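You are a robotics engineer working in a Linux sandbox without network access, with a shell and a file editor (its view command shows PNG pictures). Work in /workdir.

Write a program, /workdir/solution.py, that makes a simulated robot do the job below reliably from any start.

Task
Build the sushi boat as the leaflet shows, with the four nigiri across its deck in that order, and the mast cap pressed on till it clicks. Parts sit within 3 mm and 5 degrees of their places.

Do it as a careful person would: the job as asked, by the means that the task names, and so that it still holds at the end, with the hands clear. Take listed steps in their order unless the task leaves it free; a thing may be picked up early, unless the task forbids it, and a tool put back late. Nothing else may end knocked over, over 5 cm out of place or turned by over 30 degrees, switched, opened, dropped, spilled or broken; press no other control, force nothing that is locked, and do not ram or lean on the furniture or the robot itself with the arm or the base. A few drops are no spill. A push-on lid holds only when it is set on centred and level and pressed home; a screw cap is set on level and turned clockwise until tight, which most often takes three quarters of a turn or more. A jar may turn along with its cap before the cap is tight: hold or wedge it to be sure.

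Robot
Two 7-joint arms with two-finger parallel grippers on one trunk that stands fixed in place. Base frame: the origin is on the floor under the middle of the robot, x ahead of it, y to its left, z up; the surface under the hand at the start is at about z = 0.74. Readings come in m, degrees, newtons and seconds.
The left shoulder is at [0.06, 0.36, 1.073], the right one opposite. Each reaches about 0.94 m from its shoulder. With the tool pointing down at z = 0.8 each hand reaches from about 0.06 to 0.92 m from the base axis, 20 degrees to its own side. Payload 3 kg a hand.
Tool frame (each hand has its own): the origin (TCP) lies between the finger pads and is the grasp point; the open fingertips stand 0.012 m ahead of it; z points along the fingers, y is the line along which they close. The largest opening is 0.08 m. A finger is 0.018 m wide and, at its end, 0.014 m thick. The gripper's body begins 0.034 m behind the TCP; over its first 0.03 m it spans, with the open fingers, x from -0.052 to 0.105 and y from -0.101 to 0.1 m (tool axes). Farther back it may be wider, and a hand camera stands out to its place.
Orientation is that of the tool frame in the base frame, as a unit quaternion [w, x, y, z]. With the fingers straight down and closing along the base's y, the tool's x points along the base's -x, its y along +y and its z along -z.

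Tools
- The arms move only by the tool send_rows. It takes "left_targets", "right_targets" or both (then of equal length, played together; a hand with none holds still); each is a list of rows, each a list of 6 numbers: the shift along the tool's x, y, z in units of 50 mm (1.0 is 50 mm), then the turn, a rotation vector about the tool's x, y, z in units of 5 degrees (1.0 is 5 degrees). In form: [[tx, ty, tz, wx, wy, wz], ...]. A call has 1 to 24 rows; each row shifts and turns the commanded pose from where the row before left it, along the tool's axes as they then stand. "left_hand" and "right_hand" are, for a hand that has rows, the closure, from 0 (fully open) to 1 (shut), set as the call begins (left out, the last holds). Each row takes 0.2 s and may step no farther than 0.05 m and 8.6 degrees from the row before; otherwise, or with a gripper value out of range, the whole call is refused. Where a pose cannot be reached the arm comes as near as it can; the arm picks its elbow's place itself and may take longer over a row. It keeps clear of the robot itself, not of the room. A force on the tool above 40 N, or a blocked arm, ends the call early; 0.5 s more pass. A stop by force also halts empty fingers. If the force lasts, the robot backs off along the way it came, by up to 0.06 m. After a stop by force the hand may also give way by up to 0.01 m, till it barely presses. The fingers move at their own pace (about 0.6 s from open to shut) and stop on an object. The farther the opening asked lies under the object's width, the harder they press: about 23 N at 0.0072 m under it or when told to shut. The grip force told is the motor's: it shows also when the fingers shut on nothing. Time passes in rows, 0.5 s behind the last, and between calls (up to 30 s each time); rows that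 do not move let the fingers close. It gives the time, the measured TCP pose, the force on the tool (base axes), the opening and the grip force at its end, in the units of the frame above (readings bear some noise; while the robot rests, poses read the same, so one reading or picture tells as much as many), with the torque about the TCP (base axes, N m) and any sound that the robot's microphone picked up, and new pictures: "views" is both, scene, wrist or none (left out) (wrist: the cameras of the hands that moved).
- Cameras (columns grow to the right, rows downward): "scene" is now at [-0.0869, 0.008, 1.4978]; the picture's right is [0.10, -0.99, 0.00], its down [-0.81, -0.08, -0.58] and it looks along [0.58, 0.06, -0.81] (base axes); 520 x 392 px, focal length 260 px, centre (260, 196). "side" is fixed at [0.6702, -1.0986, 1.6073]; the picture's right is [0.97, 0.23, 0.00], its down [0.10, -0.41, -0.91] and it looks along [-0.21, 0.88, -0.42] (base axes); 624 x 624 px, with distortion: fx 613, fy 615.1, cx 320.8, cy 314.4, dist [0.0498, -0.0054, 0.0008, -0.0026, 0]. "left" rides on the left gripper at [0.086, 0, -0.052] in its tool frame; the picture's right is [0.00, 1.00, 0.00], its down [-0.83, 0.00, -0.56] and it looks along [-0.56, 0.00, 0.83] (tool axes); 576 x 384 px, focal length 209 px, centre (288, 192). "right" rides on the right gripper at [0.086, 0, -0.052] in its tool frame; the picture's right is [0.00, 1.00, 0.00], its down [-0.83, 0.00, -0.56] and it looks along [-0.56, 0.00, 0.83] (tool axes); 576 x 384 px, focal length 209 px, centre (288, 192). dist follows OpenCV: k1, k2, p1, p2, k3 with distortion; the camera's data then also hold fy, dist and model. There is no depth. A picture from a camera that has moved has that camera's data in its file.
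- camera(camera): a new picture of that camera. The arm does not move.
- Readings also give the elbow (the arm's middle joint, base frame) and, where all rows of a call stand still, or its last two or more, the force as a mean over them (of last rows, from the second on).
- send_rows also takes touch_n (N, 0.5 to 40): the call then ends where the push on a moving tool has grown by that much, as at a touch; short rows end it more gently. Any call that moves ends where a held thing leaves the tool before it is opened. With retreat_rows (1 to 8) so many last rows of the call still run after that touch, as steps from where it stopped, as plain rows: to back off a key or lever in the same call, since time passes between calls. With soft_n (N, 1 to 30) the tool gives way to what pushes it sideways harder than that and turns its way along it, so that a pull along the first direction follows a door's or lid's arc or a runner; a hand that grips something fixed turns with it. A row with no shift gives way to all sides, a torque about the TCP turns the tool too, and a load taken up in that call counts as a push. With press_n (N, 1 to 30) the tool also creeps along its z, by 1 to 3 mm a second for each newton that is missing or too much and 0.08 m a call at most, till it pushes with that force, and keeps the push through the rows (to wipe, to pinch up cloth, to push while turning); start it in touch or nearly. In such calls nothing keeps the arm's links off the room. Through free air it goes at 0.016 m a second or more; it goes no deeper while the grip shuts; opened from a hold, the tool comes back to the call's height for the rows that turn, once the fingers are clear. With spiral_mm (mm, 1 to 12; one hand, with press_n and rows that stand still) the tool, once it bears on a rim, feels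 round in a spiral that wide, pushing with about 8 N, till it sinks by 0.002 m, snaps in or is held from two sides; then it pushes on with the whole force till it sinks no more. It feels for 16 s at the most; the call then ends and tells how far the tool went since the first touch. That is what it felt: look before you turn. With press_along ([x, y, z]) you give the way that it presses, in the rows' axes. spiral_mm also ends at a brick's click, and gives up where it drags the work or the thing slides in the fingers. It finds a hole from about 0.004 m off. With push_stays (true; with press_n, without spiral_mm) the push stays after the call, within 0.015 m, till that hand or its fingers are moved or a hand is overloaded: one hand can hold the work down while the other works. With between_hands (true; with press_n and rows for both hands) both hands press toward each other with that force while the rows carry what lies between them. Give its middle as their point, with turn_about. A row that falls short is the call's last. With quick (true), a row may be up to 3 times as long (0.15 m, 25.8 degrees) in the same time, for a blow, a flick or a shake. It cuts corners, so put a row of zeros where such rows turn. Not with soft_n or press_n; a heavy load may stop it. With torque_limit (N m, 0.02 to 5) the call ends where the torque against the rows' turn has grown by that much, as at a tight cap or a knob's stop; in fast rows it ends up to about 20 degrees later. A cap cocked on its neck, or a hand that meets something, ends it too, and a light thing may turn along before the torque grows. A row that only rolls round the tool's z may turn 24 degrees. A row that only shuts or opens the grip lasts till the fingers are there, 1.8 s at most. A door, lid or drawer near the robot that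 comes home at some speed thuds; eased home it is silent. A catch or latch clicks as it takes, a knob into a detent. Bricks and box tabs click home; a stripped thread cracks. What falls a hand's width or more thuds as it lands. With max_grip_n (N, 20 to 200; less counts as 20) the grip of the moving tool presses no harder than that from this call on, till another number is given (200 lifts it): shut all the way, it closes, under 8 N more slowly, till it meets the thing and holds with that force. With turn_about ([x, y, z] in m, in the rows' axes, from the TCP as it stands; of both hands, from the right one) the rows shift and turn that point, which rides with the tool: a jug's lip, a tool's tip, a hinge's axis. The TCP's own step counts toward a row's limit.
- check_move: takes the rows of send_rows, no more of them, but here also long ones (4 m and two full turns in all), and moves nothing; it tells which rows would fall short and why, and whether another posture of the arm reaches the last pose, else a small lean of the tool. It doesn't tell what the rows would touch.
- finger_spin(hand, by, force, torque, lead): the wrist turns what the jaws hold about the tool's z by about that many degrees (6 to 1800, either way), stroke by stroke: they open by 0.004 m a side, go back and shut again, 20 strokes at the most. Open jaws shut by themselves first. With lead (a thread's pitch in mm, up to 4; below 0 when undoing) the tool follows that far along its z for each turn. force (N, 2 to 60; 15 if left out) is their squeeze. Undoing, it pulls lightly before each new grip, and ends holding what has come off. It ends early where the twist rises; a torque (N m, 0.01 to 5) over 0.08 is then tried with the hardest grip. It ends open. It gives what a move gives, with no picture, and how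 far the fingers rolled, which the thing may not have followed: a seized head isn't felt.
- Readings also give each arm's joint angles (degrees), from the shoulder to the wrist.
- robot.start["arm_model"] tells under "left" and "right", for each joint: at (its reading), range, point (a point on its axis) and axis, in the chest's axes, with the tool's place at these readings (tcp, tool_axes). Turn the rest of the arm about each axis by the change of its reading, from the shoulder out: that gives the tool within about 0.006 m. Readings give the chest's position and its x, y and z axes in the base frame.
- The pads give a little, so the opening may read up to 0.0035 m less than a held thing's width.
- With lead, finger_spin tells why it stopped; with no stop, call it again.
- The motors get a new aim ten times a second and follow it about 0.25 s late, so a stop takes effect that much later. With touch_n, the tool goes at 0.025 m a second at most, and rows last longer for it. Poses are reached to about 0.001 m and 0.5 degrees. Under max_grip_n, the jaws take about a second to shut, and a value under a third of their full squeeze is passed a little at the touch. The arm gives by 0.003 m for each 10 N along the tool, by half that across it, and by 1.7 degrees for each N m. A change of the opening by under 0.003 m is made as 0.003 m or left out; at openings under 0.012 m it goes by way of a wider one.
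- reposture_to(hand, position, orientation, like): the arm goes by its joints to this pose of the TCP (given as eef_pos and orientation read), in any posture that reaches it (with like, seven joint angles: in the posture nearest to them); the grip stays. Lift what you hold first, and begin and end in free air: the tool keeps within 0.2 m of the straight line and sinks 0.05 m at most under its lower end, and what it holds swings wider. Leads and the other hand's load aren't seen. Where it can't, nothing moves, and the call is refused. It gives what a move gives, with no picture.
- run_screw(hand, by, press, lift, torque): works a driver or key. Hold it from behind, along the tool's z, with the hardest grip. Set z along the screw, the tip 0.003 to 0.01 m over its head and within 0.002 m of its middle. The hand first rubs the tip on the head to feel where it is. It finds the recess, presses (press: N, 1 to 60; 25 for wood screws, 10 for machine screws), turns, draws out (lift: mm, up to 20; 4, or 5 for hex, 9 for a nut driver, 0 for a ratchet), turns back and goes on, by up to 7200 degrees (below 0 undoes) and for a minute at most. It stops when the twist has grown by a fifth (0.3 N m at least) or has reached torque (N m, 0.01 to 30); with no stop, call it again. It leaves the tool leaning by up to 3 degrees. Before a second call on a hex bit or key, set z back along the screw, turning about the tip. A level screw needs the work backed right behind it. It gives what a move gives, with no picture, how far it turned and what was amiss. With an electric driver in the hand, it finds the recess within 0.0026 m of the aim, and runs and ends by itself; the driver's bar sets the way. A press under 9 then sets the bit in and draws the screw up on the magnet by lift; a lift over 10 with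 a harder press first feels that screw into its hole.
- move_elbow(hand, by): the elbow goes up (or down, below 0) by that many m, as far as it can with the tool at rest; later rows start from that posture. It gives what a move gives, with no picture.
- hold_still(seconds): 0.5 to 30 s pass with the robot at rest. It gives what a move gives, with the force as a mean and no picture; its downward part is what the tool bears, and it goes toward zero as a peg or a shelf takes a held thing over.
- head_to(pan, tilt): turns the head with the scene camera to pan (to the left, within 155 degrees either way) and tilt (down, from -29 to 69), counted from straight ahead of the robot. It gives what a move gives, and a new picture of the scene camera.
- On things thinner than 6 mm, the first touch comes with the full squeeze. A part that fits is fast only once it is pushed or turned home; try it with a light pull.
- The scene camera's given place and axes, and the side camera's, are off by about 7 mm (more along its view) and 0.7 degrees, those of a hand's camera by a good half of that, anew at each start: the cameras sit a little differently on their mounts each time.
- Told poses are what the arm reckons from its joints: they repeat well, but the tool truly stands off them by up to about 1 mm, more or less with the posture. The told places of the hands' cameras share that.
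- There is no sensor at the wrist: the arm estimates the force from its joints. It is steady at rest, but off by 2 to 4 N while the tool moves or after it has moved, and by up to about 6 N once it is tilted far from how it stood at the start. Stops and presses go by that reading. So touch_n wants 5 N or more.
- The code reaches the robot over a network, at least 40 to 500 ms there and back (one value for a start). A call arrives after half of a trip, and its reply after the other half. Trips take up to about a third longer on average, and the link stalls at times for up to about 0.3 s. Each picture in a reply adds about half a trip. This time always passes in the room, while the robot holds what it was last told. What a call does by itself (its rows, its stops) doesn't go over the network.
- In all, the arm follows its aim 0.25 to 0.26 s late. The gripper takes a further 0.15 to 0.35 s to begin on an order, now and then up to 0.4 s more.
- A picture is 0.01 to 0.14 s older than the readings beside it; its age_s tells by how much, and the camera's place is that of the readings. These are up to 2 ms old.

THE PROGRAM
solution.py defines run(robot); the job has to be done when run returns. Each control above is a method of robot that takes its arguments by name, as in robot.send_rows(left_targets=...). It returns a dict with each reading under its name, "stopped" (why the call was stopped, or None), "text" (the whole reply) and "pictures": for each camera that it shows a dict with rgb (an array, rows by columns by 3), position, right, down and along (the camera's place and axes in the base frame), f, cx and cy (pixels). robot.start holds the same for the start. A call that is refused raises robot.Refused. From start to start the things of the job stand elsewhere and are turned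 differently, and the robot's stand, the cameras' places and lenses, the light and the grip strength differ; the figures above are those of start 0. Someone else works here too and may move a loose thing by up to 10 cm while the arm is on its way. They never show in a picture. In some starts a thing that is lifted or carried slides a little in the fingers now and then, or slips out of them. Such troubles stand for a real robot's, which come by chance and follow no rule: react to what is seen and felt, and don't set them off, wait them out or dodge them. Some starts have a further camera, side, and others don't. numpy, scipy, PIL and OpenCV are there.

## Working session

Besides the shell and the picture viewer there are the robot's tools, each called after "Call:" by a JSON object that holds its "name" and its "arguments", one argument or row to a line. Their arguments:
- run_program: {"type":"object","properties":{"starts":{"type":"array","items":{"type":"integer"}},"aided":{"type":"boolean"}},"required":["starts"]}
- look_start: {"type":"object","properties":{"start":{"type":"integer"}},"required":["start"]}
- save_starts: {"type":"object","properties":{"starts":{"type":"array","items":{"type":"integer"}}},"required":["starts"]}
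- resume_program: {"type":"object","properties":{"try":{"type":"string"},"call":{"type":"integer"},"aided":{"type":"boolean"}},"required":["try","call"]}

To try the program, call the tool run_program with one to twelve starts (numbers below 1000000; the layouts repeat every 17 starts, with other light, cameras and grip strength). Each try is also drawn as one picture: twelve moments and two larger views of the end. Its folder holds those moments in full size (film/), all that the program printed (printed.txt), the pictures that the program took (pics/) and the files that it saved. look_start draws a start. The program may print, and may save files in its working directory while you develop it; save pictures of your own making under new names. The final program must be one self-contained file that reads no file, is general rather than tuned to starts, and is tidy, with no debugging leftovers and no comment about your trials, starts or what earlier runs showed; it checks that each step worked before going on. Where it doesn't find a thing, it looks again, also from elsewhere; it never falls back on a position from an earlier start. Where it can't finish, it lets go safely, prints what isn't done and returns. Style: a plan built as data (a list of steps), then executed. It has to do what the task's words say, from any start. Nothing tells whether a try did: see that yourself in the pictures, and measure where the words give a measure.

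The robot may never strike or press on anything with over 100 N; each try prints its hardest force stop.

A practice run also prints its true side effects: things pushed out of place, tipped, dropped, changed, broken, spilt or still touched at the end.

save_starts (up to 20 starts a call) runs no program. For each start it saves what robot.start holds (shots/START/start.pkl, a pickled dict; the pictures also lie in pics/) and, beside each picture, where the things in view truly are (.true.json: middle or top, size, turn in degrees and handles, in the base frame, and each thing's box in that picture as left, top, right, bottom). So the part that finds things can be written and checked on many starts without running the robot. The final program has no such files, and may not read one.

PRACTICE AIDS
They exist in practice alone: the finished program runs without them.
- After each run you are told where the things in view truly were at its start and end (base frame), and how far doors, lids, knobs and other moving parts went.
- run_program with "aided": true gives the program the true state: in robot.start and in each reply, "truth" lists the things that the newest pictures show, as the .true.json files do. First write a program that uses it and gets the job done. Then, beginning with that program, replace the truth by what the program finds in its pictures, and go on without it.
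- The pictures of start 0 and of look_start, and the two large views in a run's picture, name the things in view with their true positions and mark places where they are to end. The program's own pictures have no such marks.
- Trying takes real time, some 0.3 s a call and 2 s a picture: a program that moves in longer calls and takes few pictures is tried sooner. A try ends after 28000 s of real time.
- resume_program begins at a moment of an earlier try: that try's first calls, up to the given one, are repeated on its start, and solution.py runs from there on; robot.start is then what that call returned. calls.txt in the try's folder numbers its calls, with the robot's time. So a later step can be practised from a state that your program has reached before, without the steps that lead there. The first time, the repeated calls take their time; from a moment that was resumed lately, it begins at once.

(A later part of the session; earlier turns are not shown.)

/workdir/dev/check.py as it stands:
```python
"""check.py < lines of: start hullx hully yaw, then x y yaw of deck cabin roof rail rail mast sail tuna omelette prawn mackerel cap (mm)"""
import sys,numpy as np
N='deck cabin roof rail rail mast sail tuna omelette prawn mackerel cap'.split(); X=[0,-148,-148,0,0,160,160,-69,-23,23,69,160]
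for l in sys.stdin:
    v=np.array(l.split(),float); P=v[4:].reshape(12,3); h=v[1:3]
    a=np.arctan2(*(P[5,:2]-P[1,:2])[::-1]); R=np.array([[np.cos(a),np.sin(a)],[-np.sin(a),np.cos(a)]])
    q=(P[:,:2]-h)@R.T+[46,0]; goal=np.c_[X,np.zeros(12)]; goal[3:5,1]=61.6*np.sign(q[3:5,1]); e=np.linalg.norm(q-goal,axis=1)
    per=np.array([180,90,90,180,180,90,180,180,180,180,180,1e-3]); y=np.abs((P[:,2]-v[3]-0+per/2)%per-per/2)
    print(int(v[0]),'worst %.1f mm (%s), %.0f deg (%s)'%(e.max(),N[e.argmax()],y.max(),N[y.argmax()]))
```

```bash
cd /workdir && md5sum solution.py runs/069_start244/solution.py && python dev/check.py <<'E'
243 623 -15 -84 618 30 -84 602 178 7 601 177 97 557 24 96 680 37 96 636 -128 -174 636 -128 -83 610 100 96 615 54 -84 620 8 97 626 -37 97 636 -128 132
244 607 -34 -93 609 11 -93 616 160 88 616 159 177 548 14 -93 670 9 87 602 -148 178 602 -148 -92 612 80 87 611 35 87 608 -11 87 606 -56 -93 602 -148 -38
245 592 37 -95 595 83 85 608 230 -5 608 230 -95 657 78 86 534 88 -95 582 -76 -95 582 -77 -95 601 151 -95 597 106 -95 594 61 85 590 14 86 582 -76 -40
246 625 108 87 622 63 -93 614 -86 -3 614 -86 87 684 59 87 561 66 87 632 222 -93 631 221 -93 618 -6 87 621 39 87 625 85 -93 627 133 87 632 222 37
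E
python - <<'E'
import cv2,glob,numpy as np,os
n=lambda f:int(os.path.basename(f).split('_')[0])
rows=[]
for d in sorted(glob.glob('runs/069_start*')):
    ims=[]
    for f in sorted(glob.glob(d+'/pics/*.png'),key=n)[-7:]:
        im=cv2.resize(cv2.imread(f),(228,152),interpolation=cv2.INTER_AREA); cv2.putText(im,d[-3:]+' '+os.path.basename(f)[:-4],(3,12),0,0.4,(0,255,255),1); ims.append(im)
    rows.append(np.hstack(ims))
cv2.imwrite('v/tails069.png',np.vstack(rows))
fs=sorted(glob.glob('runs/069_start244/pics/*.png'),key=n)
def yellow(f):
    h=cv2.cvtColor(cv2.imread(f),cv2.COLOR_BGR2HSV); m=(h[...,0]>18)&(h[...,0]<35)&(h[...,1]>150)&(h[...,2]>40)
    return m[:,190:390].sum()
sel=[f for f in fs if yellow(f)>900][:42]
ims=[]
for f in sel:
    im=cv2.resize(cv2.imread(f),(264,176),interpolation=cv2.INTER_AREA); cv2.putText(im,os.path.basename(f)[:-4],(3,12),0,0.42,(0,255,255),1); ims.append(im)
while len(ims)%6: ims.append(ims[0]*0)
cv2.imwrite('v/omelette_244.png',np.vstack([np.hstack(ims[i:i+6]) for i in range(0,len(ims),6)]))
E
```

```text
71914972a94011ca40f35c679ec7a71a  solution.py
71914972a94011ca40f35c679ec7a71a  runs/069_start244/solution.py
243 worst 1.0 mm (rail), 1 deg (cabin)
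244 worst 1.0 mm (mackerel), 1 deg (cabin)
245 worst 1.1 mm (prawn), 1 deg (rail)
246 worst 2.1 mm (mackerel), 0 deg (cap)
```

View /workdir/v/tails069.png

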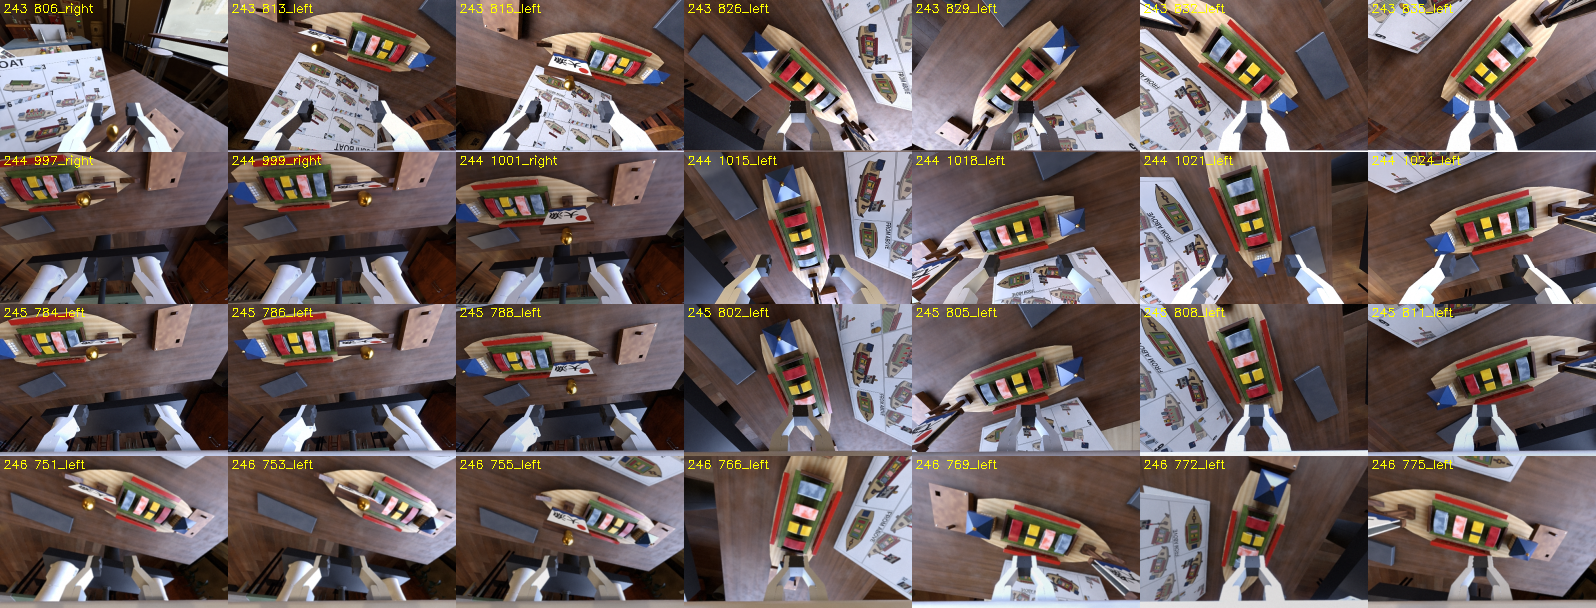

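View /workdir/v/omelette_244.png

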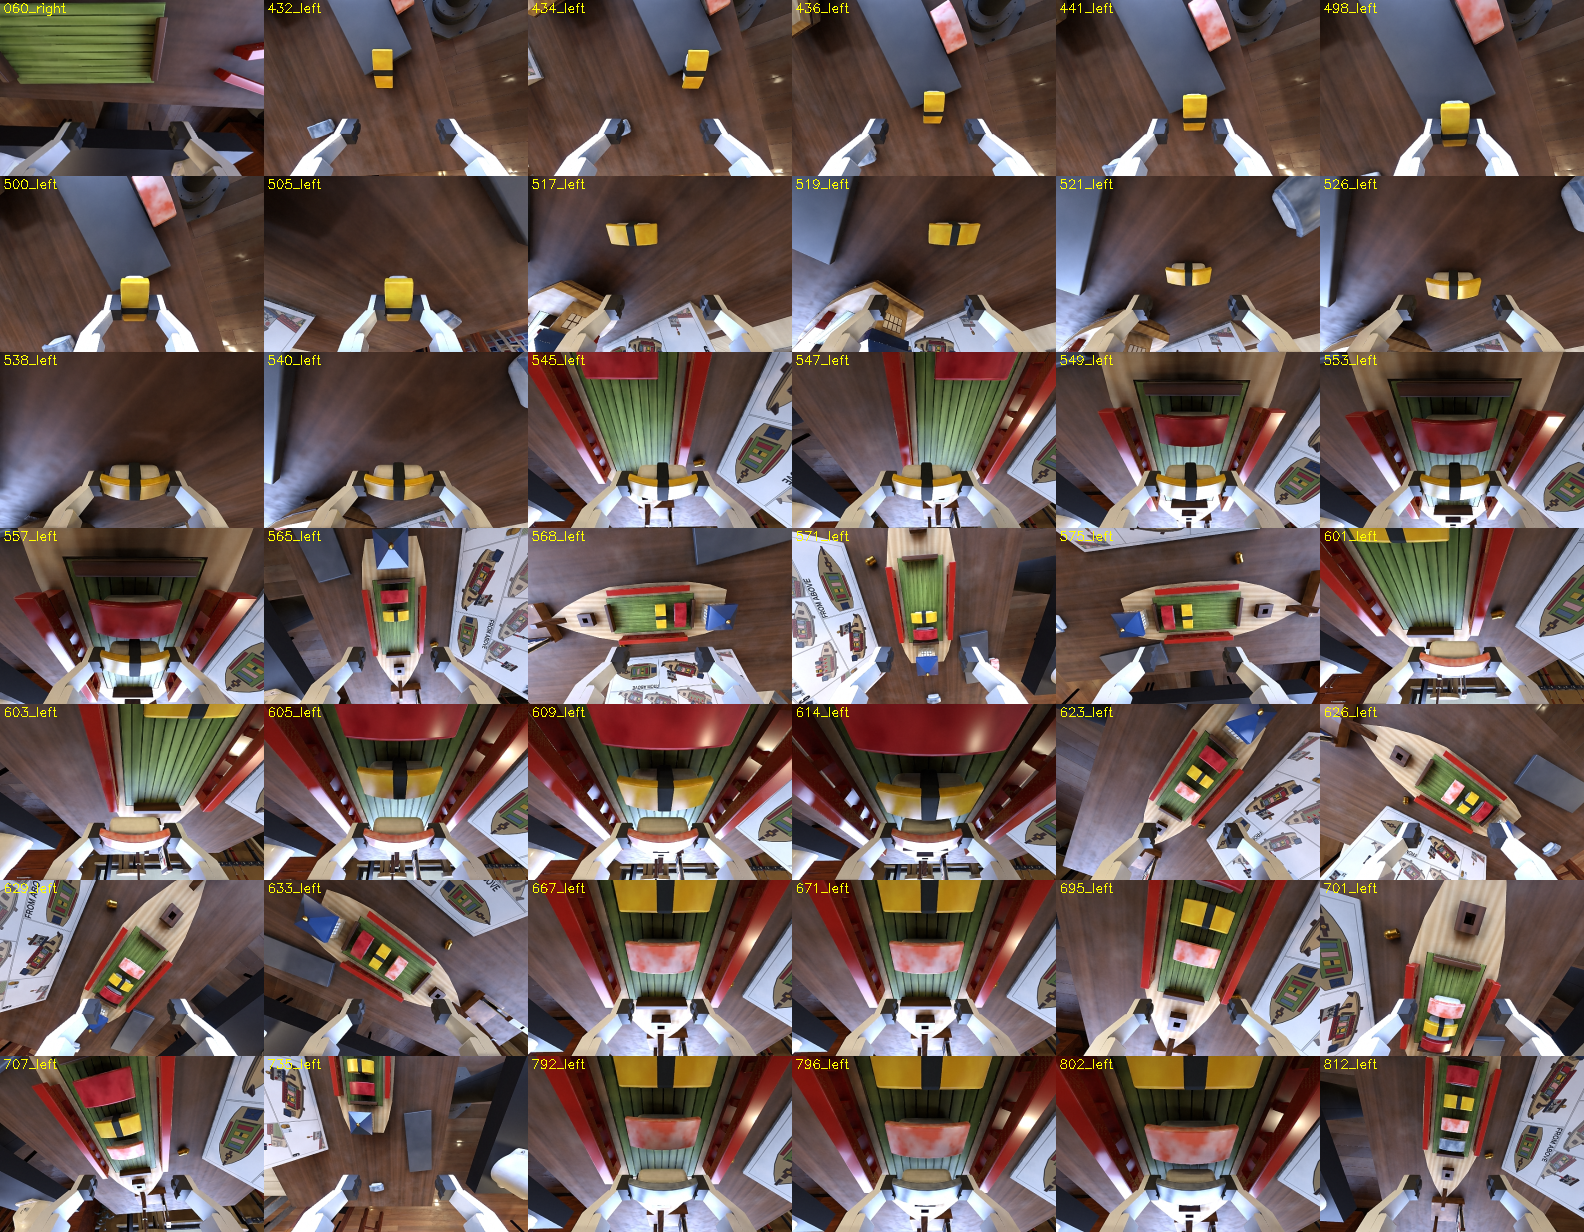

